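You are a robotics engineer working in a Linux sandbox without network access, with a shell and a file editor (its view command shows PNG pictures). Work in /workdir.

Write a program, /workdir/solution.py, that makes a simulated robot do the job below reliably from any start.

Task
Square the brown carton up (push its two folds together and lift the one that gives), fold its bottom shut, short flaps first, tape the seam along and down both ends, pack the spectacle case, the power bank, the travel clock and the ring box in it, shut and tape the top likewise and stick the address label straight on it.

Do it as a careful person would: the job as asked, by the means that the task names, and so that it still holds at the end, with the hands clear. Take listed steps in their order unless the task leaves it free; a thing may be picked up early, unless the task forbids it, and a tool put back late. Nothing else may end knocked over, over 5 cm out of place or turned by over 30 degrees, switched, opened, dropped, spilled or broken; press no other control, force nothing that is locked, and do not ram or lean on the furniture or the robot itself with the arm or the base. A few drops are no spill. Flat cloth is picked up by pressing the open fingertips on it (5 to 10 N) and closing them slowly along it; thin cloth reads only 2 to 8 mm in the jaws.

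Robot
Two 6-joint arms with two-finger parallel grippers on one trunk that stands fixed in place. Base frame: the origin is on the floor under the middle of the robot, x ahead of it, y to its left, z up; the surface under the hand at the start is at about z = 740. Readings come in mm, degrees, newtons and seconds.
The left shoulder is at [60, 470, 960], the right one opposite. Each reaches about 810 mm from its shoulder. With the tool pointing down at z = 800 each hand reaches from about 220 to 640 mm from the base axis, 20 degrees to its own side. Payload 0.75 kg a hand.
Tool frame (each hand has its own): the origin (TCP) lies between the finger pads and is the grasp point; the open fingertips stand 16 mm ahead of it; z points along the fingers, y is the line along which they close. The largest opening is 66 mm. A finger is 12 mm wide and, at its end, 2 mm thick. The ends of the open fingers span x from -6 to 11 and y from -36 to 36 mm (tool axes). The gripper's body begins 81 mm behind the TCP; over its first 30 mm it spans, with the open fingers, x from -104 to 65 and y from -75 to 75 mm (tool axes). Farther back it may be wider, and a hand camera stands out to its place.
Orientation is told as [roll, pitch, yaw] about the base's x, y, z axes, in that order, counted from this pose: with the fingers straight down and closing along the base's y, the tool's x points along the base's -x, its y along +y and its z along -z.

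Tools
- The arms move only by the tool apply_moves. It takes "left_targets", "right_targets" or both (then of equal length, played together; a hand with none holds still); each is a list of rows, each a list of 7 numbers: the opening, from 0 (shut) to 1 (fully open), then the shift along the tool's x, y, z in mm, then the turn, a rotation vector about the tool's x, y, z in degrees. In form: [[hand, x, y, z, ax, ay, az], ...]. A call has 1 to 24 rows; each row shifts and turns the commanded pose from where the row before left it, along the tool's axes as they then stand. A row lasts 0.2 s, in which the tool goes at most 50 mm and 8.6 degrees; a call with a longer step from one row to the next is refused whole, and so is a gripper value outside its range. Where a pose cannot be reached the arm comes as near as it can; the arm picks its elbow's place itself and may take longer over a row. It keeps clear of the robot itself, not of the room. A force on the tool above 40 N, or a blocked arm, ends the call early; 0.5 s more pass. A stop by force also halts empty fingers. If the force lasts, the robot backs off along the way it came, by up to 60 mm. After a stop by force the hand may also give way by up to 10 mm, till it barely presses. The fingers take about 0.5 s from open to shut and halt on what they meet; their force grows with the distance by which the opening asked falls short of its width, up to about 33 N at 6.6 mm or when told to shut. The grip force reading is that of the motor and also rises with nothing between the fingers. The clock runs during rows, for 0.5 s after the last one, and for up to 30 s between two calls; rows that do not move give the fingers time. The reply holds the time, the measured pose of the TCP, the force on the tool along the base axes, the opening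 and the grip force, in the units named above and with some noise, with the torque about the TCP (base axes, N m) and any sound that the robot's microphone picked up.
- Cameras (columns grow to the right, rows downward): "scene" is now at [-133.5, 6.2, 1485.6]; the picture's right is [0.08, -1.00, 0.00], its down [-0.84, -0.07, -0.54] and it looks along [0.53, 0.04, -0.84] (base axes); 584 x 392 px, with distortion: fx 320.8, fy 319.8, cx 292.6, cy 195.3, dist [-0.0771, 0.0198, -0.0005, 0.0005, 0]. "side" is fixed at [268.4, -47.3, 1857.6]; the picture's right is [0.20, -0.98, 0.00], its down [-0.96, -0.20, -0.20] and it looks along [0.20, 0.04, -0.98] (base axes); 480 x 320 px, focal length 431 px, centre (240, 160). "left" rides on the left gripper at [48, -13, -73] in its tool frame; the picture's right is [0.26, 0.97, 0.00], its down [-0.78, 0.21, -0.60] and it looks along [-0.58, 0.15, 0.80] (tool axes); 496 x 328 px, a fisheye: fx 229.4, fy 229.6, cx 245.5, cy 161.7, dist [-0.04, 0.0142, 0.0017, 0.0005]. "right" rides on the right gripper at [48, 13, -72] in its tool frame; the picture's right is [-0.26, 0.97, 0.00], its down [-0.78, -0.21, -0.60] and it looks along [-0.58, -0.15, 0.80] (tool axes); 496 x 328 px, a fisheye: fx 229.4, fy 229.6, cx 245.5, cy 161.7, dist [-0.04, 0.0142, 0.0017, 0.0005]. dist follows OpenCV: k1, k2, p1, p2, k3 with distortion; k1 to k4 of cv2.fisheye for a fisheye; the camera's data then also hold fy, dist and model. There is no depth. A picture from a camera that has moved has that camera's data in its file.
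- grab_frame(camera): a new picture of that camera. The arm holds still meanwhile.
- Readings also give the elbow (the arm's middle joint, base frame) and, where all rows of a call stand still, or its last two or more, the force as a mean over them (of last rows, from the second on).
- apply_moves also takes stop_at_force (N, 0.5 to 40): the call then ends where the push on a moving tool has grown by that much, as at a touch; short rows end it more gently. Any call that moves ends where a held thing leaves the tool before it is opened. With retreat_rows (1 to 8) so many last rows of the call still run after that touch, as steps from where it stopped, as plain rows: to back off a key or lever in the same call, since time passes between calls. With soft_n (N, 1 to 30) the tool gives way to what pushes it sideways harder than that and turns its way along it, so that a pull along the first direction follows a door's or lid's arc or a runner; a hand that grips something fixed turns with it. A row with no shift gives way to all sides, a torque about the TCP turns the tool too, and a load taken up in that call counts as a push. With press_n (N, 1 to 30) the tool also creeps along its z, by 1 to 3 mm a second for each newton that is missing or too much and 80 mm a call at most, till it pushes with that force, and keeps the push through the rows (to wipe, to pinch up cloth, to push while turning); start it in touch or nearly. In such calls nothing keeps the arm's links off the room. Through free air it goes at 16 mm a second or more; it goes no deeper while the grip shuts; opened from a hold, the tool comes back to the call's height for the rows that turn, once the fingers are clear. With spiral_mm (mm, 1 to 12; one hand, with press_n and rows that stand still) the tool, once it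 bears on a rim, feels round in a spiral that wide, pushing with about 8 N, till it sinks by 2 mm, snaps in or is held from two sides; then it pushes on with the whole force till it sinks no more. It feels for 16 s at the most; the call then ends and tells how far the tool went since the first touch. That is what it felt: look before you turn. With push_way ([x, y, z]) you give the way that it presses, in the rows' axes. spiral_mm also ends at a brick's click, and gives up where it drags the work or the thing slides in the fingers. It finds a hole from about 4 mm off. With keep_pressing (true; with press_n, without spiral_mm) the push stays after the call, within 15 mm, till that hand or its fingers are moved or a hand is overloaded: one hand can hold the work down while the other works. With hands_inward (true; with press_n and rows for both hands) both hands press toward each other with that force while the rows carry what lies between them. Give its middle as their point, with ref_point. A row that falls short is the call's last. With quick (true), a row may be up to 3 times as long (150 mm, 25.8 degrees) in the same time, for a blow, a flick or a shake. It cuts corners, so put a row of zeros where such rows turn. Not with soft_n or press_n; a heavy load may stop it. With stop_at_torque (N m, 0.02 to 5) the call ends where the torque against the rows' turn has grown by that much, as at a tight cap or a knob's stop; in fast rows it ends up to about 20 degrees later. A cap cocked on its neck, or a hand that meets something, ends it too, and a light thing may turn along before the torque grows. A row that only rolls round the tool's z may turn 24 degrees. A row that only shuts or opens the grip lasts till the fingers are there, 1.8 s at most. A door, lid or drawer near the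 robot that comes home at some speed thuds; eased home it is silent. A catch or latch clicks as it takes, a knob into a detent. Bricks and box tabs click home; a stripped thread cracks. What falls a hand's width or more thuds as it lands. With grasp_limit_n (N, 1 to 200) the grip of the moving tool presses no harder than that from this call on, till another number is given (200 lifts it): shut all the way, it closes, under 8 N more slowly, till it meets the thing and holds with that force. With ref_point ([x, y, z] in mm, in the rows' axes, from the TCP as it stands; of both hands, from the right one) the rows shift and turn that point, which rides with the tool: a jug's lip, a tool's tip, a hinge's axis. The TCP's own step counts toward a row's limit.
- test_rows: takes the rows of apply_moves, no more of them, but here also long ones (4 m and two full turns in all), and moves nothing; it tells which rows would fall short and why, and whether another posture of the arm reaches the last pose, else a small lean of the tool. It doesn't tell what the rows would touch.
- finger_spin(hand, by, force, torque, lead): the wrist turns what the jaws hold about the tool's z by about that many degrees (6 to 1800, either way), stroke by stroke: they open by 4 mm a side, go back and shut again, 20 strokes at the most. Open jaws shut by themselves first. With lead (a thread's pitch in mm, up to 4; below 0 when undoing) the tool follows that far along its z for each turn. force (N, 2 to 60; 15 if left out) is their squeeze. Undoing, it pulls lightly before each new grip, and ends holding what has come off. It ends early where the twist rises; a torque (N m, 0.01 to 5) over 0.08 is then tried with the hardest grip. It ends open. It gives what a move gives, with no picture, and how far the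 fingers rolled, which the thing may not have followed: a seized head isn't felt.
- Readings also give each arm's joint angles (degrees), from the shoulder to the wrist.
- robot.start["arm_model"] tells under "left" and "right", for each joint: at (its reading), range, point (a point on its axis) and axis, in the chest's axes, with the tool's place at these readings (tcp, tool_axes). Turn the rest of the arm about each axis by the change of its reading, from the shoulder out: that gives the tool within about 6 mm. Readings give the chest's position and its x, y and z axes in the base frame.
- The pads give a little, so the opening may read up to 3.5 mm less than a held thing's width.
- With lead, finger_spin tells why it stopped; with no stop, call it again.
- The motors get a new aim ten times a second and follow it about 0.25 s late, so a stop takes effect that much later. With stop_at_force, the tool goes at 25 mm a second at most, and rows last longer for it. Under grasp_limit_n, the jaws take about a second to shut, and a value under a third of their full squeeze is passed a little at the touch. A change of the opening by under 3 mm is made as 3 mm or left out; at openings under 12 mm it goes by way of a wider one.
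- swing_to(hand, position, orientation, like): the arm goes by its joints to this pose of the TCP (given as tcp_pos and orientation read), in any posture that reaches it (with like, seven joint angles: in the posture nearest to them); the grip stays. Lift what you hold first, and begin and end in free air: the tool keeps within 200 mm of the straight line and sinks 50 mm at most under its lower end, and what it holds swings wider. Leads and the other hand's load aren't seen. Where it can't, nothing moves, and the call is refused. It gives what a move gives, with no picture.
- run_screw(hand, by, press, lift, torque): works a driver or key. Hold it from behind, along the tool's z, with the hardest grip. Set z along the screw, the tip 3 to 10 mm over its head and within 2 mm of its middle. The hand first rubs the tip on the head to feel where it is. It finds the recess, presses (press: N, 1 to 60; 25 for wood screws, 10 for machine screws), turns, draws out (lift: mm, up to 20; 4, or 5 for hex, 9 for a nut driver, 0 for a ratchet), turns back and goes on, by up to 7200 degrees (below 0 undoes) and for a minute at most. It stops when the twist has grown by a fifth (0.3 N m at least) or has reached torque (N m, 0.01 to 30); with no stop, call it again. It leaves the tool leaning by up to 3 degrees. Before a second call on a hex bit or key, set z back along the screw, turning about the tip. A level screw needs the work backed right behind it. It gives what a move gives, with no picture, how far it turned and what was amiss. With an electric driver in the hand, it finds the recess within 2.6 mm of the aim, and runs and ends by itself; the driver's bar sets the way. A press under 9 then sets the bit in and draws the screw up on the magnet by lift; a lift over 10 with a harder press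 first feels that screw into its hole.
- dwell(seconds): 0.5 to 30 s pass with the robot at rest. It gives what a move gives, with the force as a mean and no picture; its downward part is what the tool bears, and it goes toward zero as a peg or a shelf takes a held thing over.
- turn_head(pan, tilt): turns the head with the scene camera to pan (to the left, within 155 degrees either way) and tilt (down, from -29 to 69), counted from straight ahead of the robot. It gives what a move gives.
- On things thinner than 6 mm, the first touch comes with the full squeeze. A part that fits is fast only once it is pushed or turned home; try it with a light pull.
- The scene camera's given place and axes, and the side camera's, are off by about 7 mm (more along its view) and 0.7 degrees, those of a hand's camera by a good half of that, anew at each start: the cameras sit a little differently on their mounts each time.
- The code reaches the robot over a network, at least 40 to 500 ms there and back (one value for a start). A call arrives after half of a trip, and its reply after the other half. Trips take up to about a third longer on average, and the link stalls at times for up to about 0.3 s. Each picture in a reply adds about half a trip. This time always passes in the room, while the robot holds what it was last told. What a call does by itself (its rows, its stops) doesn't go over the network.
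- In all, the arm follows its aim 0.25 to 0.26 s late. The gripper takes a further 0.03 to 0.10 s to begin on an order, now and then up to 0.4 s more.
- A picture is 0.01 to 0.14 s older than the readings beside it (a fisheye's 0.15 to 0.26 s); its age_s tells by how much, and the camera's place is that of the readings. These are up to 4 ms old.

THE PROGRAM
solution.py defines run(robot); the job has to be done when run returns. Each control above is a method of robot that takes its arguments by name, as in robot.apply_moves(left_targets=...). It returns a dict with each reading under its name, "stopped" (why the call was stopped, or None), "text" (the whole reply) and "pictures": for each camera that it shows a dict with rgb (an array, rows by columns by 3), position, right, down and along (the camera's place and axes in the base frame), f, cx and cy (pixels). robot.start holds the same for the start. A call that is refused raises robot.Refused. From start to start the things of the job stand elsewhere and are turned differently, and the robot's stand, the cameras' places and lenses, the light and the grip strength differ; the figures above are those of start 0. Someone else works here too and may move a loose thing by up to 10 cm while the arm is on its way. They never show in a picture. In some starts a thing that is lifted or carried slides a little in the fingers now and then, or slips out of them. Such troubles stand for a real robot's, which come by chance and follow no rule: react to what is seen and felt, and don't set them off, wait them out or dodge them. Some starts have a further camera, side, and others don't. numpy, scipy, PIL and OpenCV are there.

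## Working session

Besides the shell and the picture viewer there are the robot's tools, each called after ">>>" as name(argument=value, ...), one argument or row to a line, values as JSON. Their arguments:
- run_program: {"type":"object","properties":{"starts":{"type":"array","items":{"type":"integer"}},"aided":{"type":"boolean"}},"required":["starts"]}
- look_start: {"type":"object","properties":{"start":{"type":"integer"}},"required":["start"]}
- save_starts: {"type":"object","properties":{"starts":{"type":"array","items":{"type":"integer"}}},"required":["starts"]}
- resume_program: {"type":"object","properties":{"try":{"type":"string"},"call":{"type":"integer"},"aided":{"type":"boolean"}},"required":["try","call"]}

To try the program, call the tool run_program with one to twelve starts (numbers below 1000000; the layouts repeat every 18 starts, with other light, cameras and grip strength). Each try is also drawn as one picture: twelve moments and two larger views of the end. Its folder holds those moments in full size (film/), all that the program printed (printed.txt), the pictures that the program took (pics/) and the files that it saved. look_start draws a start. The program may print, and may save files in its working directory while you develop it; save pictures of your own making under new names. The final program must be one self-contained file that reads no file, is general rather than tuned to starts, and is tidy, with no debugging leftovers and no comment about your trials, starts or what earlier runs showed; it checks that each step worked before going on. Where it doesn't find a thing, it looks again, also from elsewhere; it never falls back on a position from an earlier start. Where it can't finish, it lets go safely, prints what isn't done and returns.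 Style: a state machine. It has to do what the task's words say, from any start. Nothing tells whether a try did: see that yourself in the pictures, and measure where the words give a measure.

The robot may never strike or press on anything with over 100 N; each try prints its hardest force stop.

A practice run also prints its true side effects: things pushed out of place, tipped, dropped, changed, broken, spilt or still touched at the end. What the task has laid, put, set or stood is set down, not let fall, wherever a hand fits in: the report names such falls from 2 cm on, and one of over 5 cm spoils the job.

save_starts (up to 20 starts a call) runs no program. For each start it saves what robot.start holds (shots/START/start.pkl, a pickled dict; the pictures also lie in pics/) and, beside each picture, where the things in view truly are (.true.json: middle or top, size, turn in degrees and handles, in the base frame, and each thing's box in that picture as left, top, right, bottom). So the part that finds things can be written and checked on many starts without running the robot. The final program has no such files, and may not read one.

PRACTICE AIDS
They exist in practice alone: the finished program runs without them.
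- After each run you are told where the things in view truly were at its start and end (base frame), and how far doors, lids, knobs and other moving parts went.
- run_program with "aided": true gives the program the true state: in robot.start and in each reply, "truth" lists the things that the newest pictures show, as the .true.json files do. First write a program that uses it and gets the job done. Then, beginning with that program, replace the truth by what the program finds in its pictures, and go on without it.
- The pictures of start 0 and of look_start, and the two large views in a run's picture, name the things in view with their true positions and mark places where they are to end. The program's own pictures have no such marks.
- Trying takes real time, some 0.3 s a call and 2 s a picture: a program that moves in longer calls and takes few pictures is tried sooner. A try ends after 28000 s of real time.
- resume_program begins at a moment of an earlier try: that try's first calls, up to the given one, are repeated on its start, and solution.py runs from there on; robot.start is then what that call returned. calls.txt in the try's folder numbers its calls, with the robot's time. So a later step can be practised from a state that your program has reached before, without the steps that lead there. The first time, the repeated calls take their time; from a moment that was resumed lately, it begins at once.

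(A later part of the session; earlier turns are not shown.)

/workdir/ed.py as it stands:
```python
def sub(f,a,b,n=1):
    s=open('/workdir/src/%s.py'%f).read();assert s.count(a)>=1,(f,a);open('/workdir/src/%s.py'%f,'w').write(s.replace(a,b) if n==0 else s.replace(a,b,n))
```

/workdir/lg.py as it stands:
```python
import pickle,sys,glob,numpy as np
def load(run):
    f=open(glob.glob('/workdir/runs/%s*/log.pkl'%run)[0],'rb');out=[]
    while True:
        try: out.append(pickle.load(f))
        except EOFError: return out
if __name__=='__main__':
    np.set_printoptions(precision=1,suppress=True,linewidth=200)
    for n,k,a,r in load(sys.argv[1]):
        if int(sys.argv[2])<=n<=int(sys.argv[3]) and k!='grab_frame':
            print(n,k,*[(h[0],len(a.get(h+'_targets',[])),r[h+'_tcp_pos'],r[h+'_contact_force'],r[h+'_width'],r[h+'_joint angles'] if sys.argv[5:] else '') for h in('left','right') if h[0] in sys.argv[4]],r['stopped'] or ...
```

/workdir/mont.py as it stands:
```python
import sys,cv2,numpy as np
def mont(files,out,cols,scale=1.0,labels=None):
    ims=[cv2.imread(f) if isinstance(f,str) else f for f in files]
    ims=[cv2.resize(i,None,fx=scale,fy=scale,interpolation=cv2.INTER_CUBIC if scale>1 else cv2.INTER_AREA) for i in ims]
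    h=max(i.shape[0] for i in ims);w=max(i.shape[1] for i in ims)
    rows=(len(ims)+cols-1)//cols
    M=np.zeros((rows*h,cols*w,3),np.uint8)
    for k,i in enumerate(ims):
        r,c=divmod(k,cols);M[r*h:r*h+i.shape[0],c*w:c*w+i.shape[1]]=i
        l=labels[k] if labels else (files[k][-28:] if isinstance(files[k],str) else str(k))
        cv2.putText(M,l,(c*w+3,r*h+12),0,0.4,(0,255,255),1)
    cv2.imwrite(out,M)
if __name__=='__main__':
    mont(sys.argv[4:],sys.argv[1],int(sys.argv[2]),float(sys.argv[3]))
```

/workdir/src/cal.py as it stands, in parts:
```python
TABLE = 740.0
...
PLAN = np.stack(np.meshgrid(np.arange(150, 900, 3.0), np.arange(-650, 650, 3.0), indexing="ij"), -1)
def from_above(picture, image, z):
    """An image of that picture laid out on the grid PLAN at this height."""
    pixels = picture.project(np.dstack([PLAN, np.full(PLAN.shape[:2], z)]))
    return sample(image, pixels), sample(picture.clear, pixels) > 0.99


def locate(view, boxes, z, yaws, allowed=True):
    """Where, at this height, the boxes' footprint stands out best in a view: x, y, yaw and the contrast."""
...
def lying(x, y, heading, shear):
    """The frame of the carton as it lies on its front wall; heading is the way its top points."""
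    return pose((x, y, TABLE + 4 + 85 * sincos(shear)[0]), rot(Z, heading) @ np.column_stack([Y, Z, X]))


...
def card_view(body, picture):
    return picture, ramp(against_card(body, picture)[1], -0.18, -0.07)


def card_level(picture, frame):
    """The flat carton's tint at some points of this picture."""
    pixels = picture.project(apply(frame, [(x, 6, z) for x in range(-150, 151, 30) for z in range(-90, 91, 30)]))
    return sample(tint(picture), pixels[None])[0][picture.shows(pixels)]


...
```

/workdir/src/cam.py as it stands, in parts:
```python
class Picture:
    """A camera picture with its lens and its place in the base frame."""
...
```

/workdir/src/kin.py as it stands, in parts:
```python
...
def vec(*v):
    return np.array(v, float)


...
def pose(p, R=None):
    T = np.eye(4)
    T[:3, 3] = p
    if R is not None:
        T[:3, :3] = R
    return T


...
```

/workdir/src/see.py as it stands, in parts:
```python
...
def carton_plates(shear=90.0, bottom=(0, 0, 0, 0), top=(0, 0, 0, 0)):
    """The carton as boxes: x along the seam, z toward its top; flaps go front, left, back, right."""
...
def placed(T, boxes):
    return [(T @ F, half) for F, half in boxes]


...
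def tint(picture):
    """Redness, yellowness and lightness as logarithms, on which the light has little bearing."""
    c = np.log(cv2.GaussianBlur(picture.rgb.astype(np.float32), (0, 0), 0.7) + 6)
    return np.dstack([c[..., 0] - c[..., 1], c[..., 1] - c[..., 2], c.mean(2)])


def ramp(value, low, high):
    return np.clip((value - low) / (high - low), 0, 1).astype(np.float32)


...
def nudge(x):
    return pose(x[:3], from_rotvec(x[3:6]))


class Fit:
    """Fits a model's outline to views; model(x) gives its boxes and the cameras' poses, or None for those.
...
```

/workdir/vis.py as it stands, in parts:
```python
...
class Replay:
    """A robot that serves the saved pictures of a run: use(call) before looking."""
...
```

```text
truly, parts that move: brown carton back bottom flap turns from 90 (shut) to 0 (open) degrees: 0 at the start, 0 to 90.3 on the way, 90.2 at the end; brown carton front bottom flap turns from 90 (shut) to 0 (open) degrees: 0 at the start, 0 to 90.3 on the way, 90.1 at the end; brown carton back wall turns from 90 (shut) to 0 (open) degrees: 178 at the start, 45.1 to 178 on the way, 92.3 at the end; brown carton left bottom flap turns from 90 (shut) to 0 (open) degrees: 0 at the start, -0.7 to 148.1 on the way, 90 at the end; brown carton left wall turns from 90 (shut) to 0 (open) degrees: 2 at the start, 2 to 134.9 on the way, 87.7 at the end; brown carton back top flap turns from 90 (shut) to 0 (open) degrees: 0 at the start, -1 to 2.1 on the way, -1 at the end; brown carton front top flap turns from 90 (shut) to 0 (open) degrees: 0 at the start, -0.1 to 2.3 on the way, 1.8 at the end; brown carton left top flap turns from 90 (shut) to 0 (open) degrees: 0 at the start, 0 to 0 on the way, -0 at the end
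FAILED tape: the tape gun is not in the hand 231
  seat [ 10.4   3.7 -10.9] 0.52/68
  seat [  9.6   4.5 -10.7] 0.52/68
FAILED check_tape: the tape does not lie all along the seam and down both ends 334
  seat [  9.8   3.8 -10. ] 0.40/53
ROOM right 2 [ 19.  59.  23.  46. 102. 157.]
FAILED check_tape: the tape does not lie all along the seam and down both ends 426
ROOM right -5 [ 14.  48.  28.  48.  82. -39.]
LIMIT right [ 12.6  56.6  22.6  53.8  85.3 -35.3] 1
461 row 5 (right hand): the force on the tool passed its limit at 40 N (the readings are
462 row 13 (right hand): the force on the tool passed its limit at 40 N (the readings ar
FAILED tape: an arm was stopped 462
TIGHT 466 right -11 carton -2 [ 10  47  39  55  78 -27]
468 row 3 (right hand): the force on the tool passed its limit at 40 N (the readings are
FAILED lay_gun: an arm was stopped 468
TIGHT 470 right -13 carton 3 [ 12  58  30  54  82 -37]
471 row 3 (right hand): the force on the tool passed its limit at 40 N (the readings are
FAILED lay_gun: an arm was stopped 471
TIGHT 473 right -14 carton 2 [ 11  53  34  54  80 -31]
475 row 3 (right hand): the force on the tool passed its limit at 40 N (the readings are
FAILED lay_gun: an arm was stopped 475
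TIGHT 477 right -10 carton 5 [ 12  60  30  53  81 -36]
478 row 3 (right hand): the force on the tool passed its limit at 40 N (the readings are
FAILED lay_gun: an arm was stopped 478
479 row 3 (right hand): the force on the tool passed its limit at 40 N (the readings are
481 row 2 (right hand): the force on the tool changed by as much as was asked; the comma
leaving: an arm was stopped
not done: tape the bottom, pack the spectacle case, pack the power bank, pack the travel clock, pack the ring box, fold the top shut, tape the top, stick the label on straight

start 58: the program ran to its end; ended at 953 s after 388 calls; force stops 0; side effects: none; picture: runs/095_start58/film.png
truly, at the start (base frame, mm): brown carton middle [387.0, 34.0, 742.0], turned -78.0 degrees; spectacle case middle [345.0, 267.0, 757.0], turned -2.0 degrees; brown carton inside top [343.0, 24.0, 828.0], turned -78.0 degrees; power bank middle [529.0, 354.0, 751.0], turned -167.0 degrees; travel clock middle [312.0, 360.0, 753.0], turned 125.0 degrees; ring box middle [584.0, 262.0, 757.0], turned 163.0 degrees; address label middle [674.0, -356.0, 815.0], turned -95.0 degrees; brown carton left wall middle [379.0, 68.0, 749.0], turned to 2.0 degrees (shut 90.0, open 0.0); brown carton left top flap middle [467.0, 87.0, 749.0], turned to 0.0 degrees (shut 90.0, open 0.0); brown carton left bottom flap middle [291.0, 49.0, 749.0], turned to 0.0 degrees (shut 90.0, open 0.0); brown carton front bottom flap middle [295.0, 13.0, 742.0], turned to 0.0 degrees (shut 90.0, open 0.0); brown carton front top flap middle [478.0, 54.0, 742.0], turned to 0.0 degrees (shut 90.0, open 0.0); brown carton back bottom flap middle [331.0, -152.0, 752.0], turned to 0.0 degrees (shut 90.0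, open 0.0); brown carton back wall middle [423.0, -132.0, 752.0], turned to 178.0 degrees (shut 90.0, open 0.0); brown carton back top flap middle [514.0, -112.0, 752.0], turned to 0.0 degrees (shut 90.0, open 0.0)
truly, at the end (base frame, mm): brown carton middle [360.0, -103.0, 792.0], turned 168.0 degrees; spectacle case middle [346.0, 263.0, 757.0], turned -5.0 degrees; brown carton inside top [378.0, -18.0, 748.0], turned 168.0 degrees; power bank middle [529.0, 354.0, 751.0], turned -167.0 degrees; travel clock middle [312.0, 360.0, 753.0], turned 125.0 degrees; ring box middle [584.0, 262.0, 757.0], turned 163.0 degrees; address label middle [674.0, -356.0, 815.0], turned -95.0 degrees
truly, parts that move: brown carton left wall turns from 90 (shut) to 0 (open) degrees: 2 at the start, 2 to 135 on the way, 90.1 at the end; brown carton left top flap turns from 90 (shut) to 0 (open) degrees: 0 at the start, 0 to 0 on the way, -0 at the end; brown carton left bottom flap turns from 90 (shut) to 0 (open) degrees: 0 at the start, -0.4 to 148.5 on the way, 89.8 at the end; brown carton front bottom flap turns from 90 (shut) to 0 (open) degrees: 0 at the start, 0 to 90.4 on the way, 90.1 at the end; brown carton front top flap turns from 90 (shut) to 0 (open) degrees: 0 at the start, -1.2 to 1.8 on the way, -1.2 at the end; brown carton back bottom flap turns from 90 (shut) to 0 (open) degrees: 0 at the start, 0 to 90.4 on the way, 90 at the end; brown carton back wall turns from 90 (shut) to 0 (open) degrees: 178 at the start, 45 to 178 on the way, 89.9 at the end; brown carton back top flap turns from 90 (shut) to 0 (open) degrees: 0 at the start, 0 to 2.4 on the way, 0.8 at the end
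FAILED stow: the spectacle case did not go down freely 327
FAILED stow: the spectacle case did not go down freely 342
FAILED stow: the spectacle case did not go down freely 361
FAILED stow: the spectacle case did not go down freely 376
not done: pack the spectacle case, pack the power bank, pack the travel clock, pack the ring box, fold the top shut, tape the top, stick the label on straight

start 59: the program ran to its end; ended at 33 s after 25 calls; force stops 0; side effects: none; picture: runs/095_start59/film.png
truly, at the start (base frame, mm): spectacle case middle [405.0, 270.0, 757.0], turned -96.0 degrees; brown carton inside top [420.0, 17.0, 828.0], turned -99.0 degrees; power bank middle [525.0, 428.0, 751.0], turned -51.0 degrees; travel clock middle [404.0, 424.0, 753.0], turned -155.0 degrees; ring box middle [604.0, 244.0, 757.0], turned -149.0 degrees; address label middle [719.0, -375.0, 815.0], turned -99.0 degrees; brown carton back bottom flap middle [344.0, -143.0, 752.0], turned to 0.0 degrees (shut 90.0, open 0.0); brown carton front bottom flap middle [371.0, 25.0, 742.0], turned to 0.0 degrees (shut 90.0, open 0.0); brown carton left bottom flap middle [381.0, 59.0, 749.0], turned to 0.0 degrees (shut 90.0, open 0.0); brown carton back wall middle [436.0, -158.0, 752.0], turned to 178.0 degrees (shut 90.0, open 0.0); brown carton left wall middle [469.0, 45.0, 749.0], turned to 2.0 degrees (shut 90.0, open 0.0); brown carton back top flap middle [529.0, -173.0, 752.0], turned to 0.0 degrees (shut 90.0, open 0.0); brown carton front top flap middle [556.0, -5.0, 742.0], turned to 0.0 degrees (shut 90.0, open 0.0); brown carton left top flap middle [558.0, 30.0, 749.0], turned to 0.0 degrees (shut 90.0, open 0.0)
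truly, at the end (base frame, mm): spectacle case middle [405.0, 270.0, 757.0], turned -96.0 degrees; brown carton inside top [420.0, 17.0, 828.0], turned -99.0 degrees; power bank middle [525.0, 428.0, 751.0], turned -51.0 degrees; travel clock middle [404.0, 424.0, 753.0], turned -155.0 degrees; ring box middle [604.0, 244.0, 757.0], turned -149.0 degrees; address label middle [719.0, -375.0, 815.0], turned -99.0 degrees
truly, parts that move: brown carton back bottom flap turns from 90 (shut) to 0 (open) degrees: 0 at the start, 0 to 0 on the way, 0 at the end; brown carton front bottom flap turns from 90 (shut) to 0 (open) degrees: 0 at the start, 0 to 0 on the way, 0 at the end; brown carton left bottom flap turns from 90 (shut) to 0 (open) degrees: 0 at the start, 0 to 0 on the way, 0 at the end; brown carton back wall turns from 90 (shut) to 0 (open) degrees: 178 at the start, 178 to 178 on the way, 178 at the end; brown carton left wall turns from 90 (shut) to 0 (open) degrees: 2 at the start, 2 to 2 on the way, 2 at the end; brown carton back top flap turns from 90 (shut) to 0 (open) degrees: 0 at the start, 0 to 0 on the way, 0 at the end; brown carton front top flap turns from 90 (shut) to 0 (open) degrees: 0 at the start, 0 to 0 on the way, 0 at the end; brown carton left top flap turns from 90 (shut) to 0 (open) degrees: 0 at the start, 0 to 0 on the way, 0 at the end
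FAILED start: the flat carton is not in sight 5
FAILED start: the flat carton is not in sight 11
FAILED start: the flat carton is not in sight 17
FAILED start: the flat carton is not in sight 23
not done: square the carton up, fold the bottom shut, tape the bottom, pack the spectacle case, pack the power bank, pack the travel clock, pack the ring box, fold the top shut, tape the top, stick the label on straight

start 63: the program ran to its end; ended at 730 s after 331 calls; force stops 10, the hardest at 45 N; side effects: none; picture: runs/095_start63/film.png
truly, at the start (base frame, mm): spectacle case middle [321.0, 231.0, 757.0], turned 5.0 degrees; brown carton inside top [405.0, 49.0, 828.0], turned -111.0 degrees; power bank middle [402.0, 361.0, 751.0], turned -115.0 degrees; travel clock middle [252.0, 315.0, 753.0], turned 88.0 degrees; ring box middle [290.0, 455.0, 757.0], turned -1.0 degrees; address label middle [566.0, -449.0, 815.0], turned -92.0 degrees; brown carton back bottom flap middle [300.0, -93.0, 752.0], turned to 0.0 degrees (shut 90.0, open 0.0); brown carton back wall middle [387.0, -126.0, 752.0], turned to 178.0 degrees (shut 90.0, open 0.0); brown carton front bottom flap middle [359.0, 66.0, 742.0], turned to 0.0 degrees (shut 90.0, open 0.0); brown carton left bottom flap middle [375.0, 98.0, 749.0], turned to 0.0 degrees (shut 90.0, open 0.0); brown carton left wall middle [459.0, 66.0, 749.0], turned to 2.0 degrees (shut 90.0, open 0.0); brown carton back top flap middle [475.0, -159.0, 752.0], turned to 0.0 degrees (shut 90.0, open 0.0); brown carton front top flap middle [535.0, 0.0, 742.0], turned to 0.0 degrees (shut 90.0, open 0.0); brown carton left top flap middle [544.0, 34.0, 749.0], turned to 0.0 degrees (shut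 90.0, open 0.0)
truly, at the end (base frame, mm): brown carton middle [331.0, -128.0, 876.0], turned -31.0 degrees; spectacle case middle [321.0, 231.0, 757.0], turned 5.0 degrees; brown carton inside top [376.0, -54.0, 921.0], turned -31.0 degrees; power bank middle [402.0, 361.0, 751.0], turned -115.0 degrees; travel clock middle [252.0, 315.0, 753.0], turned 88.0 degrees; ring box middle [290.0, 455.0, 757.0], turned -1.0 degrees; address label middle [566.0, -449.0, 815.0], turned -92.0 degrees
truly, parts that move: brown carton back bottom flap turns from 90 (shut) to 0 (open) degrees: 0 at the start, 0 to 90.3 on the way, 90.2 at the end; brown carton back wall turns from 90 (shut) to 0 (open) degrees: 178 at the start, 45.1 to 178 on the way, 91.1 at the end; brown carton front bottom flap turns from 90 (shut) to 0 (open) degrees: 0 at the start, 0 to 90.3 on the way, 90.1 at the end; brown carton left bottom flap turns from 90 (shut) to 0 (open) degrees: 0 at the start, -1.4 to 148.6 on the way, 90.5 at the end; brown carton left wall turns from 90 (shut) to 0 (open) degrees: 2 at the start, 2 to 134.9 on the way, 88.9 at the end; brown carton back top flap turns from 90 (shut) to 0 (open) degrees: 0 at the start, 0 to 2 on the way, 0.4 at the end; brown carton front top flap turns from 90 (shut) to 0 (open) degrees: 0 at the start, 0 to 2.8 on the way, 0.6 at the end; brown carton left top flap turns from 90 (shut) to 0 (open) degrees: 0 at the start, 0 to 0 on the way, -0 at the end
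  seat [  6.1   1.3 -22.4] 0.35/45
  seat [11.3 -1.1  0.9] 0.63/83
263 row 8 (right hand): the force on the tool passed its limit at 40 N (the readings are
267 row 3 (right hand): the force on the tool passed its limit at 45 N (the readings are
270 row 6 (right hand): the force on the tool passed its limit at 40 N (the readings are
FAILED lay_gun: something is in the tape gun's place 270
279 row 3 (right hand): the force on the tool passed its limit at 40 N (the readings are
283 row 4 (right hand): the force on the tool passed its limit at 42 N (the readings are
FAILED lay_gun: something is in the tape gun's place 283
293 row 3 (right hand): the force on the tool passed its limit at 40 N (the readings are
296 row 5 (right hand): the force on the tool passed its limit at 40 N (the readings are
FAILED lay_gun: something is in the tape gun's place 296
306 row 3 (right hand): the force on the tool passed its limit at 40 N (the readings are
309 row 5 (right hand): the force on the tool changed by as much as was asked; the comma
FAILED lay_gun: something is in the tape gun's place 309
317 row 3 (right hand): the force on the tool passed its limit at 40 N (the readings are
321 row 4 (right hand): the force on the tool passed its limit at 40 N (the readings are
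323 row 4 (right hand): the force on the tool changed by as much as was asked; the comma
leaving: something is in the tape gun's place
not done: tape the bottom, pack the spectacle case, pack the power bank, pack the travel clock, pack the ring box, fold the top shut, tape the top, stick the label on straight

start 65: the program ran to its end; ended at 31 s after 25 calls; force stops 0; side effects: none; picture: runs/095_start65/film.png
truly, at the start (base frame, mm): brown carton middle [444.0, 19.0, 742.0], turned -103.0 degrees; spectacle case middle [384.0, 227.0, 757.0], turned 4.0 degrees; brown carton inside top [401.0, 29.0, 828.0], turned -103.0 degrees; power bank middle [574.0, 305.0, 751.0], turned -85.0 degrees; travel clock middle [377.0, 359.0, 753.0], turned 136.0 degrees; ring box middle [468.0, 337.0, 757.0], turned 85.0 degrees; address label middle [703.0, -361.0, 815.0], turned -117.0 degrees; brown carton back bottom flap middle [315.0, -126.0, 752.0], turned to 0.0 degrees (shut 90.0, open 0.0); brown carton back wall middle [407.0, -147.0, 752.0], turned to 178.0 degrees (shut 90.0, open 0.0); brown carton front bottom flap middle [353.0, 39.0, 742.0], turned to 0.0 degrees (shut 90.0, open 0.0); brown carton left bottom flap middle [364.0, 73.0, 749.0], turned to 0.0 degrees (shut 90.0, open 0.0); brown carton back top flap middle [498.0, -168.0, 752.0], turned to 0.0 degrees (shut 90.0, open 0.0); brown carton left wall middle [452.0, 53.0, 749.0], turned to 2.0 degrees (shut 90.0, open 0.0); brown carton front top flap middle [536.0, -2.0, 742.0], turned to 0.0 degrees (shut 90.0, open 0.0); brown carton left top flap middle [540.0, 33.0, 749.0], turned to 0.0 degrees (shut 90.0, open 0.0); red tape gun middle [475.0, -410.0, 769.0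], turned 47.0 degrees
truly, at the end (base frame, mm): brown carton middle [444.0, 19.0, 742.0], turned -103.0 degrees; spectacle case middle [384.0, 227.0, 757.0], turned 4.0 degrees; brown carton inside top [401.0, 29.0, 828.0], turned -103.0 degrees; power bank middle [574.0, 305.0, 751.0], turned -85.0 degrees; travel clock middle [377.0, 359.0, 753.0], turned 136.0 degrees; ring box middle [468.0, 337.0, 757.0], turned 85.0 degrees; address label middle [703.0, -361.0, 815.0], turned -117.0 degrees
truly, parts that move: brown carton back bottom flap turns from 90 (shut) to 0 (open) degrees: 0 at the start, 0 to 0 on the way, 0 at the end; brown carton back wall turns from 90 (shut) to 0 (open) degrees: 178 at the start, 178 to 178 on the way, 178 at the end; brown carton front bottom flap turns from 90 (shut) to 0 (open) degrees: 0 at the start, 0 to 0 on the way, 0 at the end; brown carton left bottom flap turns from 90 (shut) to 0 (open) degrees: 0 at the start, 0 to 0 on the way, 0 at the end; brown carton back top flap turns from 90 (shut) to 0 (open) degrees: 0 at the start, 0 to 0 on the way, 0 at the end; brown carton left wall turns from 90 (shut) to 0 (open) degrees: 2 at the start, 2 to 2 on the way, 2 at the end; brown carton front top flap turns from 90 (shut) to 0 (open) degrees: 0 at the start, 0 to 0 on the way, 0 at the end; brown carton left top flap turns from 90 (shut) to 0 (open) degrees: 0 at the start, 0 to 0 on the way, 0 at the end
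FAILED start: the flat carton is not in sight 5
FAILED start: the flat carton is not in sight 11
FAILED start: the flat carton is not in sight 17
FAILED start: the flat carton is not in sight 23
not done: square the carton up, fold the bottom shut, tape the bottom, pack the spectacle case, pack the power bank, pack the travel clock, pack the ring box, fold the top shut, tape the top, stick the label on straight

start 66: the program ran to its end; ended at 1520 s after 654 calls; force stops 0; side effects: none; picture: runs/095_start66/film.png
truly, at the start (base frame, mm): brown carton middle [353.0, 62.0, 742.0], turned -79.0 degrees; spectacle case middle [350.0, 266.0, 757.0], turned -17.0 degrees; brown carton inside top [309.0, 54.0, 828.0], turned -79.0 degrees; power bank middle [438.0, 388.0, 751.0], turned -66.0 degrees; travel clock middle [487.0, 261.0, 753.0], turned 83.0 degrees; ring box middle [609.0, 309.0, 757.0], turned 79.0 degrees; address label middle [725.0, -362.0, 815.0], turned -100.0 degrees; brown carton back bottom flap middle [293.0, -122.0, 752.0], turned to 0.0 degrees (shut 90.0, open 0.0); brown carton front bottom flap middle [261.0, 45.0, 742.0], turned to 0.0 degrees (shut 90.0, open 0.0); brown carton left bottom flap middle [258.0, 80.0, 749.0], turned to 0.0 degrees (shut 90.0, open 0.0); brown carton back wall middle [385.0, -105.0, 752.0], turned to 178.0 degrees (shut 90.0, open 0.0); brown carton left wall middle [347.0, 97.0, 749.0], turned to 2.0 degrees (shut 90.0, open 0.0); brown carton back top flap middle [477.0, -87.0, 752.0], turned to 0.0 degrees (shut 90.0, open 0.0); brown carton front top flap middle [445.0, 80.0, 742.0], turned to 0.0 degrees (shut 90.0, open 0.0); brown carton left top flap middle [435.0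, 113.0, 749.0], turned to 0.0 degrees (shut 90.0, open 0.0)
truly, at the end (base frame, mm): brown carton middle [318.0, -135.0, 792.0], turned 145.0 degrees; spectacle case middle [361.0, -54.0, 762.0], turned -125.0 degrees; brown carton inside top [369.0, -65.0, 748.0], turned 145.0 degrees; power bank middle [424.0, -101.0, 758.0], turned 145.0 degrees; travel clock middle [313.0, -21.0, 760.0], turned -126.0 degrees; ring box middle [367.0, -59.0, 796.0], turned 55.0 degrees; address label middle [340.0, -98.0, 845.0], turned -126.0 degrees
truly, parts that move: brown carton back bottom flap turns from 90 (shut) to 0 (open) degrees: 0 at the start, 0 to 90.4 on the way, 90 at the end; brown carton front bottom flap turns from 90 (shut) to 0 (open) degrees: 0 at the start, 0 to 90.4 on the way, 90 at the end; brown carton left bottom flap turns from 90 (shut) to 0 (open) degrees: 0 at the start, -1 to 149.3 on the way, 89.7 at the end; brown carton back wall turns from 90 (shut) to 0 (open) degrees: 178 at the start, 45.3 to 178 on the way, 90.5 at the end; brown carton left wall turns from 90 (shut) to 0 (open) degrees: 2 at the start, 2 to 134.7 on the way, 89.5 at the end; brown carton back top flap turns from 90 (shut) to 0 (open) degrees: 0 at the start, -1 to 90.3 on the way, 90 at the end; brown carton front top flap turns from 90 (shut) to 0 (open) degrees: 0 at the start, 0 to 90.3 on the way, 90.2 at the end; brown carton left top flap turns from 90 (shut) to 0 (open) degrees: 0 at the start, -1.3 to 143.8 on the way, 89.9 at the end
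  seat [ 11.3   1.6 -17.1] 0.51/69
  seat [0.4 2.4 2.9] 0.35/44
  seat [ 12.2   1.4 -16.4] 0.37/51
  laid [-1.4  1.5 -0.6]
done

start 67: the program ran to its end; ended at 1449 s after 631 calls; force stops 0; side effects: none; picture: runs/095_start67/film.png
truly, at the start (base frame, mm): brown carton middle [422.0, 46.0, 742.0], turned -94.0 degrees; spectacle case middle [352.0, 259.0, 757.0], turned -32.0 degrees; brown carton inside top [378.0, 48.0, 828.0], turned -94.0 degrees; power bank middle [612.0, 373.0, 751.0], turned -19.0 degrees; travel clock middle [299.0, 379.0, 753.0], turned -134.0 degrees; ring box middle [454.0, 417.0, 757.0], turned 130.0 degrees; address label middle [650.0, -352.0, 815.0], turned -116.0 degrees; brown carton back bottom flap middle [318.0, -118.0, 752.0], turned to 0.0 degrees (shut 90.0, open 0.0); brown carton back wall middle [411.0, -124.0, 752.0], turned to 178.0 degrees (shut 90.0, open 0.0); brown carton front bottom flap middle [329.0, 52.0, 742.0], turned to 0.0 degrees (shut 90.0, open 0.0); brown carton left bottom flap middle [335.0, 87.0, 749.0], turned to 0.0 degrees (shut 90.0, open 0.0); brown carton left wall middle [425.0, 81.0, 749.0], turned to 2.0 degrees (shut 90.0, open 0.0); brown carton left top flap middle [514.0, 75.0, 749.0], turned to 0.0 degrees (shut 90.0, open 0.0); brown carton back top flap middle [505.0, -130.0, 752.0], turned to 0.0 degrees (shut 90.0, open 0.0); brown carton front top flap middle [516.0, 39.0, 742.0], turned to 0.0 degrees (shut 90.0, open 0.0); red tape gun middle [455.0, -379.0, 769.0], turned 66.0 degrees
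truly, at the end (base frame, mm): brown carton middle [323.0, -130.0, 792.0], turned 146.0 degrees; spectacle case middle [362.0, -55.0, 762.0], turned -125.0 degrees; brown carton inside top [371.0, -58.0, 748.0], turned 146.0 degrees; power bank middle [425.0, -96.0, 758.0], turned -35.0 degrees; travel clock middle [311.0, -18.0, 760.0], turned -125.0 degrees; ring box middle [366.0, -55.0, 796.0], turned 56.0 degrees; address label middle [343.0, -95.0, 845.0], turned -124.0 degrees
truly, parts that move: brown carton back bottom flap turns from 90 (shut) to 0 (open) degrees: 0 at the start, 0 to 90.3 on the way, 90 at the end; brown carton back wall turns from 90 (shut) to 0 (open) degrees: 178 at the start, 45 to 178 on the way, 90.3 at the end; brown carton front bottom flap turns from 90 (shut) to 0 (open) degrees: 0 at the start, 0 to 90.3 on the way, 90 at the end; brown carton left bottom flap turns from 90 (shut) to 0 (open) degrees: 0 at the start, 0 to 147.6 on the way, 89.7 at the end; brown carton left wall turns from 90 (shut) to 0 (open) degrees: 2 at the start, 2 to 135 on the way, 89.7 at the end; brown carton left top flap turns from 90 (shut) to 0 (open) degrees: 0 at the start, -0.4 to 143.7 on the way, 89.9 at the end; brown carton back top flap turns from 90 (shut) to 0 (open) degrees: 0 at the start, -1.4 to 90.3 on the way, 90 at the end; brown carton front top flap turns from 90 (shut) to 0 (open) degrees: 0 at the start, 0 to 90.3 on the way, 90.2 at the end
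  laid [-3.   0.5 -0.4]
done

start 69: the program ran to its end; ended at 1403 s after 636 calls; force stops 0; side effects: none; picture: runs/095_start69/film.png
truly, at the start (base frame, mm): brown carton middle [475.0, 44.0, 742.0], turned -93.0 degrees; spectacle case middle [385.0, 235.0, 757.0], turned 4.0 degrees; brown carton inside top [430.0, 46.0, 828.0], turned -93.0 degrees; power bank middle [444.0, 336.0, 751.0], turned 128.0 degrees; travel clock middle [307.0, 336.0, 753.0], turned -113.0 degrees; ring box middle [608.0, 263.0, 757.0], turned -150.0 degrees; address label middle [640.0, -454.0, 815.0], turned -72.0 degrees; brown carton back bottom flap middle [374.0, -121.0, 752.0], turned to 0.0 degrees (shut 90.0, open 0.0); brown carton front bottom flap middle [381.0, 48.0, 742.0], turned to 0.0 degrees (shut 90.0, open 0.0); brown carton back wall middle [467.0, -125.0, 752.0], turned to 178.0 degrees (shut 90.0, open 0.0); brown carton left bottom flap middle [387.0, 83.0, 749.0], turned to 0.0 degrees (shut 90.0, open 0.0); brown carton left wall middle [477.0, 79.0, 749.0], turned to 2.0 degrees (shut 90.0, open 0.0); brown carton back top flap middle [561.0, -130.0, 752.0], turned to 0.0 degrees (shut 90.0, open 0.0); brown carton front top flap middle [569.0, 40.0, 742.0], turned to 0.0 degrees (shut 90.0, open 0.0); brown carton left top flap middle [566.0, 75.0, 749.0], turned to 0.0 degrees (shut 90.0, open 0.0); red tape gun middle [437.0, -402.0, 769.0], turned 56.0 degrees
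truly, at the end (base frame, mm): brown carton middle [319.0, -137.0, 792.0], turned 145.0 degrees; spectacle case middle [362.0, -58.0, 762.0], turned -126.0 degrees; brown carton inside top [369.0, -66.0, 748.0], turned 145.0 degrees; power bank middle [424.0, -102.0, 758.0], turned -36.0 degrees; travel clock middle [310.0, -22.0, 760.0], turned -36.0 degrees; ring box middle [363.0, -60.0, 796.0], turned -126.0 degrees; address label middle [340.0, -100.0, 845.0], turned -125.0 degrees
truly, parts that move: brown carton back bottom flap turns from 90 (shut) to 0 (open) degrees: 0 at the start, 0 to 90.3 on the way, 90 at the end; brown carton front bottom flap turns from 90 (shut) to 0 (open) degrees: 0 at the start, 0 to 90.3 on the way, 90 at the end; brown carton back wall turns from 90 (shut) to 0 (open) degrees: 178 at the start, 45 to 178 on the way, 90.6 at the end; brown carton left bottom flap turns from 90 (shut) to 0 (open) degrees: 0 at the start, -1.1 to 148.6 on the way, 89.7 at the end; brown carton left wall turns from 90 (shut) to 0 (open) degrees: 2 at the start, 2 to 135 on the way, 89.4 at the end; brown carton back top flap turns from 90 (shut) to 0 (open) degrees: 0 at the start, -0.4 to 90.3 on the way, 90.1 at the end; brown carton front top flap turns from 90 (shut) to 0 (open) degrees: 0 at the start, 0 to 90.3 on the way, 90.2 at the end; brown carton left top flap turns from 90 (shut) to 0 (open) degrees: 0 at the start, -0.7 to 143.7 on the way, 89.9 at the end
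  laid [-0.6  2.9  0.3]
done

start 70: the program ran to its end; ended at 33 s after 25 calls; force stops 0; side effects: none; picture: runs/095_start70/film.png
truly, at the start (base frame, mm): brown carton middle [358.0, 44.0, 742.0], turned -73.0 degrees; spectacle case middle [378.0, 264.0, 757.0], turned -9.0 degrees; brown carton inside top [316.0, 31.0, 828.0], turned -73.0 degrees; power bank middle [550.0, 306.0, 751.0], turned -95.0 degrees; travel clock middle [504.0, 435.0, 753.0], turned 115.0 degrees; ring box middle [411.0, 352.0, 757.0], turned -120.0 degrees; address label middle [659.0, -383.0, 815.0], turned -85.0 degrees; brown carton back wall middle [407.0, -119.0, 752.0], turned to 178.0 degrees (shut 90.0, open 0.0); brown carton back bottom flap middle [317.0, -146.0, 752.0], turned to 0.0 degrees (shut 90.0, open 0.0); brown carton front bottom flap middle [268.0, 17.0, 742.0], turned to 0.0 degrees (shut 90.0, open 0.0); brown carton left wall middle [348.0, 78.0, 749.0], turned to 2.0 degrees (shut 90.0, open 0.0); brown carton left bottom flap middle [262.0, 52.0, 749.0], turned to 0.0 degrees (shut 90.0, open 0.0); brown carton back top flap middle [497.0, -92.0, 752.0], turned to 0.0 degrees (shut 90.0, open 0.0); brown carton front top flap middle [448.0, 71.0, 742.0], turned to 0.0 degrees (shut 90.0, open 0.0); brown carton left top flap middle [434.0, 104.0, 749.0], turned to 0.0 degrees (shut 90.0, open 0.0); red tape gun middle [438.0, -425.0, 769.0], turned 58.0 degrees
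truly, at the end (base frame, mm): brown carton middle [358.0, 44.0, 742.0], turned -73.0 degrees; spectacle case middle [378.0, 264.0, 757.0], turned -9.0 degrees; brown carton inside top [316.0, 31.0, 828.0], turned -73.0 degrees; power bank middle [550.0, 306.0, 751.0], turned -95.0 degrees; travel clock middle [504.0, 435.0, 753.0], turned 115.0 degrees; ring box middle [411.0, 352.0, 757.0], turned -120.0 degrees; address label middle [659.0, -383.0, 815.0], turned -85.0 degrees
truly, parts that move: brown carton back wall turns from 90 (shut) to 0 (open) degrees: 178 at the start, 178 to 178 on the way, 178 at the end; brown carton back bottom flap turns from 90 (shut) to 0 (open) degrees: 0 at the start, 0 to 0 on the way, 0 at the end; brown carton front bottom flap turns from 90 (shut) to 0 (open) degrees: 0 at the start, 0 to 0 on the way, 0 at the end; brown carton left wall turns from 90 (shut) to 0 (open) degrees: 2 at the start, 2 to 2 on the way, 2 at the end; brown carton left bottom flap turns from 90 (shut) to 0 (open) degrees: 0 at the start, 0 to 0 on the way, 0 at the end; brown carton back top flap turns from 90 (shut) to 0 (open) degrees: 0 at the start, 0 to 0 on the way, 0 at the end; brown carton front top flap turns from 90 (shut) to 0 (open) degrees: 0 at the start, 0 to 0 on the way, 0 at the end; brown carton left top flap turns from 90 (shut) to 0 (open) degrees: 0 at the start, 0 to 0 on the way, 0 at the end
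FAILED start: the flat carton is not in sight 5
FAILED start: the flat carton is not in sight 11
FAILED start: the flat carton is not in sight 17
FAILED start: the flat carton is not in sight 23
not done: square the carton up, fold the bottom shut, tape the bottom, pack the spectacle case, pack the power bank, pack the travel clock, pack the ring box, fold the top shut, tape the top, stick the label on straight
```

```bash
cd /workdir; cat > a1.py <<'E'
from vis import *
from mont import mont
ims=[]
for s in (59,65,70,69):
    f=sorted(glob.glob('runs/095_start%d/pics/*_scene.png'%s))[1];d=json.load(open(f[:-4]+'.json'));d['rgb']=cv2.imread(f)[...,::-1].copy()
    P=Picture(d);y=tint(P)[...,1];above,shown=from_above(P,y,TABLE+8);m=np.median(above[shown & (np.abs(PLAN - (500, 0)) < (220, 500)).all(2)]);print(s,f[-13:],m)
    ims+=[cv2.imread(f)[60:300,100:500],np.dstack([np.clip((y-m)*600+60,0,255).astype('uint8')]*3)[60:300,100:500]]
mont(ims[::2]+ims[1::2],'v/m.png',4,.8)
E
python3 a1.py
```

```text
59 006_scene.png 0.16132168
65 006_scene.png 0.15397316
70 006_scene.png 0.17118803
69 006_scene.png 0.20072804
```

View /workdir/v/m.png

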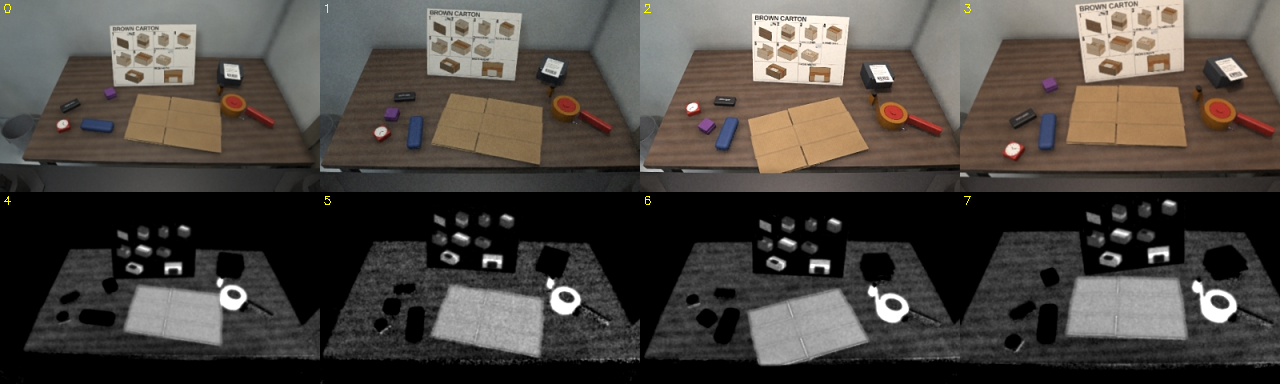

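```bash
cd /workdir; cat > a1.py <<'E'
from vis import *
from mont import mont
ims=[]
class B: pass
for run in sorted(glob.glob('runs/09[2-5]*')):
    fs=sorted(glob.glob(run+'/pics/*_scene.png'));f=fs[1];d=json.load(open(f[:-4]+'.json'));d['rgb']=cv2.imread(f)[...,::-1].copy()
    P=Picture(d);P.camera='scene';b=B();b.card={};y=tint(P)[...,1];above,shown=from_above(P,y,TABLE+8);m=np.median(above[shown & (np.abs(PLAN - (500, 0)) < (220, 500)).all(2)])
    y-=m;view = P, ramp(y, 0.07, 0.14) * ramp(-y, -0.45, -0.35)
    start = locate(view, [(np.eye(4), vec(136, 205, 1))], TABLE + 8, range(-90, 90, 4))
    b.card["scene"] = np.median(card_level(P, lying(*start[:3], 2)), 0)
    fit = Fit(lambda x: (placed(lying(*x, 2), carton_plates(2)), None), [card_view(b, P)], start[:3], (20, 20, 5))
    T0=P.T.copy()
    f2 = Fit(lambda x: (placed(lying(*x[:3], 2), carton_plates(2)), [T0@nudge(x[3:])]), [card_view(b, P)], np.r_[start[:3],np.zeros(6)], (20, 20, 5,7,7,10,.7,.7,.7))
    print(run[5:],round(d['f']),'%.2f step %.2f'%(start[3],b.card['scene'][1]-m),'%.2f %d/%d n%d'%(fit.share,fit.agreed,fit.expected,len(fit.errors)),'mean %.2f'%fit.errors.mean(),'| %.2f'%f2.share,f2.x[3:6])
E
python3 a1.py
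```

```text
092_start21 324 0.97 step 0.18 0.91 99/109 n109 mean -0.36 | 0.89 [-0.4  1.9  5.4]
092_start22 296 0.98 step 0.17 0.97 113/117 n117 mean 0.27 | 0.98 [-0.  -1.5 -3.8]
092_start31 289 0.95 step 0.17 0.96 99/103 n102 mean 0.14 | 0.97 [0.4 1.8 2.1]
092_start34 292 0.97 step 0.18 0.90 104/116 n113 mean 0.21 | 0.90 [ 1.2 -0.4 -0.2]
093_start22 296 0.63 step 0.19 0.34 30/88 n51 mean -0.95 | 0.43 [ 0.7  2.6 18.5]
094_start21 324 0.97 step 0.18 0.91 99/109 n109 mean -0.36 | 0.89 [-0.4  1.9  5.5]
094_start27 277 0.97 step 0.17 0.97 104/107 n107 mean -0.13 | 0.97 [0.2 1.5 2.6]
094_start29 327 0.96 step 0.17 0.97 114/117 n117 mean -0.04 | 0.96 [0.8 0.4 2. ]
094_start40 318 0.98 step 0.17 0.95 120/126 n126 mean 0.16 | 0.94 [0.3 0.8 1.3]
094_start49 287 0.96 step 0.18 0.90 92/102 n101 mean 0.60 | 0.96 [-0.2 -0.1 -4.1]
094_start52 277 0.96 step 0.18 0.91 99/109 n106 mean 0.25 | 0.92 [ 0.7 -1.1 -2.5]
095_start54 244 0.95 step 0.18 1.00 82/82 n82 mean -0.12 | 0.99 [0.4 3.7 7.2]
095_start55 299 0.96 step 0.18 0.61 64/105 n105 mean 0.94 | 0.94 [ 0.1  1.4 -4.1]
095_start56 291 0.94 step 0.17 0.92 108/118 n117 mean 0.59 | 0.98 [-0.4 -0.7 -4.5]
095_start57 306 0.93 step 0.17 0.80 82/103 n103 mean 0.33 | 0.88 [-0.1 -2.5 -6.8]
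095_start58 242 0.95 step 0.18 0.99 96/97 n97 mean -0.17 | 0.99 [-0.4  0.   1.3]
095_start59 262 0.94 step 0.18 0.56 53/94 n89 mean 0.88 | 0.93 [-0.   0.4 -6.6]
095_start63 309 0.97 step 0.17 0.97 116/119 n119 mean 0.06 | 0.96 [0.4 0.1 0.1]
095_start65 295 0.94 step 0.17 0.45 48/106 n105 mean 1.40 | 0.95 [ -0.7  -2.8 -15.3]
095_start66 313 0.96 step 0.17 0.88 101/115 n113 mean -0.04 | 0.87 [0.9 0.6 4. ]
095_start67 311 0.95 step 0.17 0.91 103/113 n112 mean 0.47 | 0.93 [ 0.2 -0.6 -4.3]
095_start69 324 0.97 step 0.18 0.98 109/111 n111 mean -0.26 | 0.98 [0.  0.1 2.2]
095_start70 294 0.94 step 0.17 0.49 56/115 n111 mean 1.15 | 0.90 [  0.6  -2.6 -12.1]
```

```bash
cd /workdir; python3 - <<'E'
from ed import sub
sub('cal','''    fit = Fit(lambda x: (placed(lying(*x, 2), carton_plates(2)), None), [card_view(body, picture)], start, (20, 20, 5))
''','''    fit = Fit(lambda x: (placed(lying(*x[:3], 2), carton_plates(2)), [picture.given @ pose(x[3] * Z)]),
              [card_view(body, picture)], (*start, 0), (20, 20, 5, 12))
''')
sub('cal','''    return fit.x, picture
''','''    return fit.x[:3], picture
''')
E
for s in 54 55 56 57 58 63 66 67 69; do echo "$s $(python3 - <<E
from lg import load
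import numpy as np
print(np.median([x['right_grip_force'] for n,k,_,x in load('095_start$s') if k=='apply_moves' and 21<x['right_width']<23 and x['right_grip_force']>15]))
E
) $(grep -h 'tilt\|seat' runs/095_start$s/notes.txt | awk '/tilt/{printf "T%s ",$2;n=2;next} n>0{printf "%s ",$0;n--}' | sed 's/  */ /g;s/seat//g' | cut -c1-150)"; done
cat > a1.py <<'E'
from vis import *
from mont import mont
ims=[];L=[]
for run in ('095_start54','095_start55','095_start56','095_start63','095_start66','094_start40'):
    r=Replay(run);n0=sorted(int(f.split('_')[-1][:-4]) for f in glob.glob(r.dir+'/k_tape*'))[0]
    ks=[k for k,i in enumerate(r.grabs) if r.log[i][0]>n0 and 'right' in r.files[k]]
    k=ks[1 if run[-2:] in('63','66') else 0];ims.append((255*(cv2.imread(r.files[k])/255.)**.7).astype('uint8'));L.append('%s %d'%(run,r.log[r.grabs[k]][0]))
mont(ims,'v/m.png',3,.87,L)
E
python3 a1.py
```

```text
54 22.1 T40  [-0.2 -1.6 -0.1] 0.45/55 T40  [ 0.2 -0.3 0.2] 0.48/60 T40  [ 0.3 -1.4 -0.4] 0.54/68 T40  [ 0.6 -1.4 -0.4] 0.57/73 
55 25.0 T40  [-0.2 0.7 0.6] 0.45/56 T40  [-0.6 0.5 0.7] 0.46/60 T40  [ 0.1 -1.5 -0.3] 0.44/56 T40  [ 0.3 -0.3 -0.2] 0.40/50 
56 33.0 T40  [0. 5.3 4.9] 0.47/61  [ 4.2 -1.8 -3.6] 0.50/70 T40  [-0.8 6.6 5. ] 0.43/60  [ 5.4 -2.5 -3.6] 0.42/58 
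57 24.0 T40  [ 1.3 -2.2 -1.4] 0.45/50 T40  [ 1.8 -2.5 -1.9] 0.45/48 T40  [ 2. -2.7 -2.1] 0.57/64 T40  [ 0.3 -1.5 -1. ] 0.56/65 
58 33.0 T40  [-0.4 4.2 1.9] 0.40/44  [ 5.1 -0.7 -2.6] 0.35/43 
63 21.1 T28  [-1.3 1. 0.4] 0.50/67  [-0.3 0.6 0.2] 0.44/58 
66 27.9 T40  [-1. 3.6 2.1] 0.37/47  [ 1.9 2.1 -0.9] 0.56/40 T40 
67 33.0 T40  [-0.1 3.8 3.5] 0.58/70  [ 4.5 -1.3 -3. ] 0.48/62 T40  [0.2 3.6 1.3] 0.50/58  [ 5.4 0.7 -4.3] 0.46/56 
69 33.0 T40  [0.5 0.9 3. ] 0.36/45  [ 5.2 -0.8 -5.4] 0.54/61 T40  [ 0.4 -2.1 -0.9] 0.60/68  [ 4.4 2.2 -4.1] 0.40/48 
```

View /workdir/v/m.png

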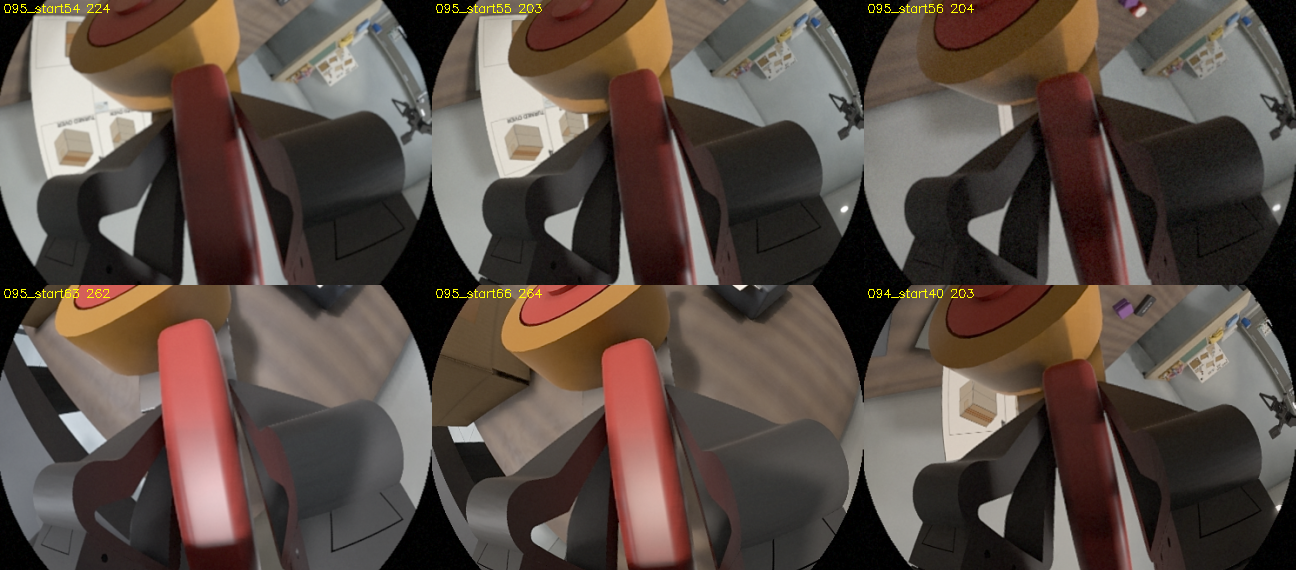

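```bash
cd /workdir; for s in 57 63; do echo == $s; grep -v '^==\|see \|rooms\|held\|tilt\|gun' runs/095_start$s/notes.txt | sed -n '/^#/,$p' | sed 's/  */ /g;s/\[ /[/g' | head -$((s==57?62:24)) | cut -c1-62 | paste - - | column -t -s$'\t'; done
```

```text
== 57
== 63bash: column: command not found
bash: column: command not found
```

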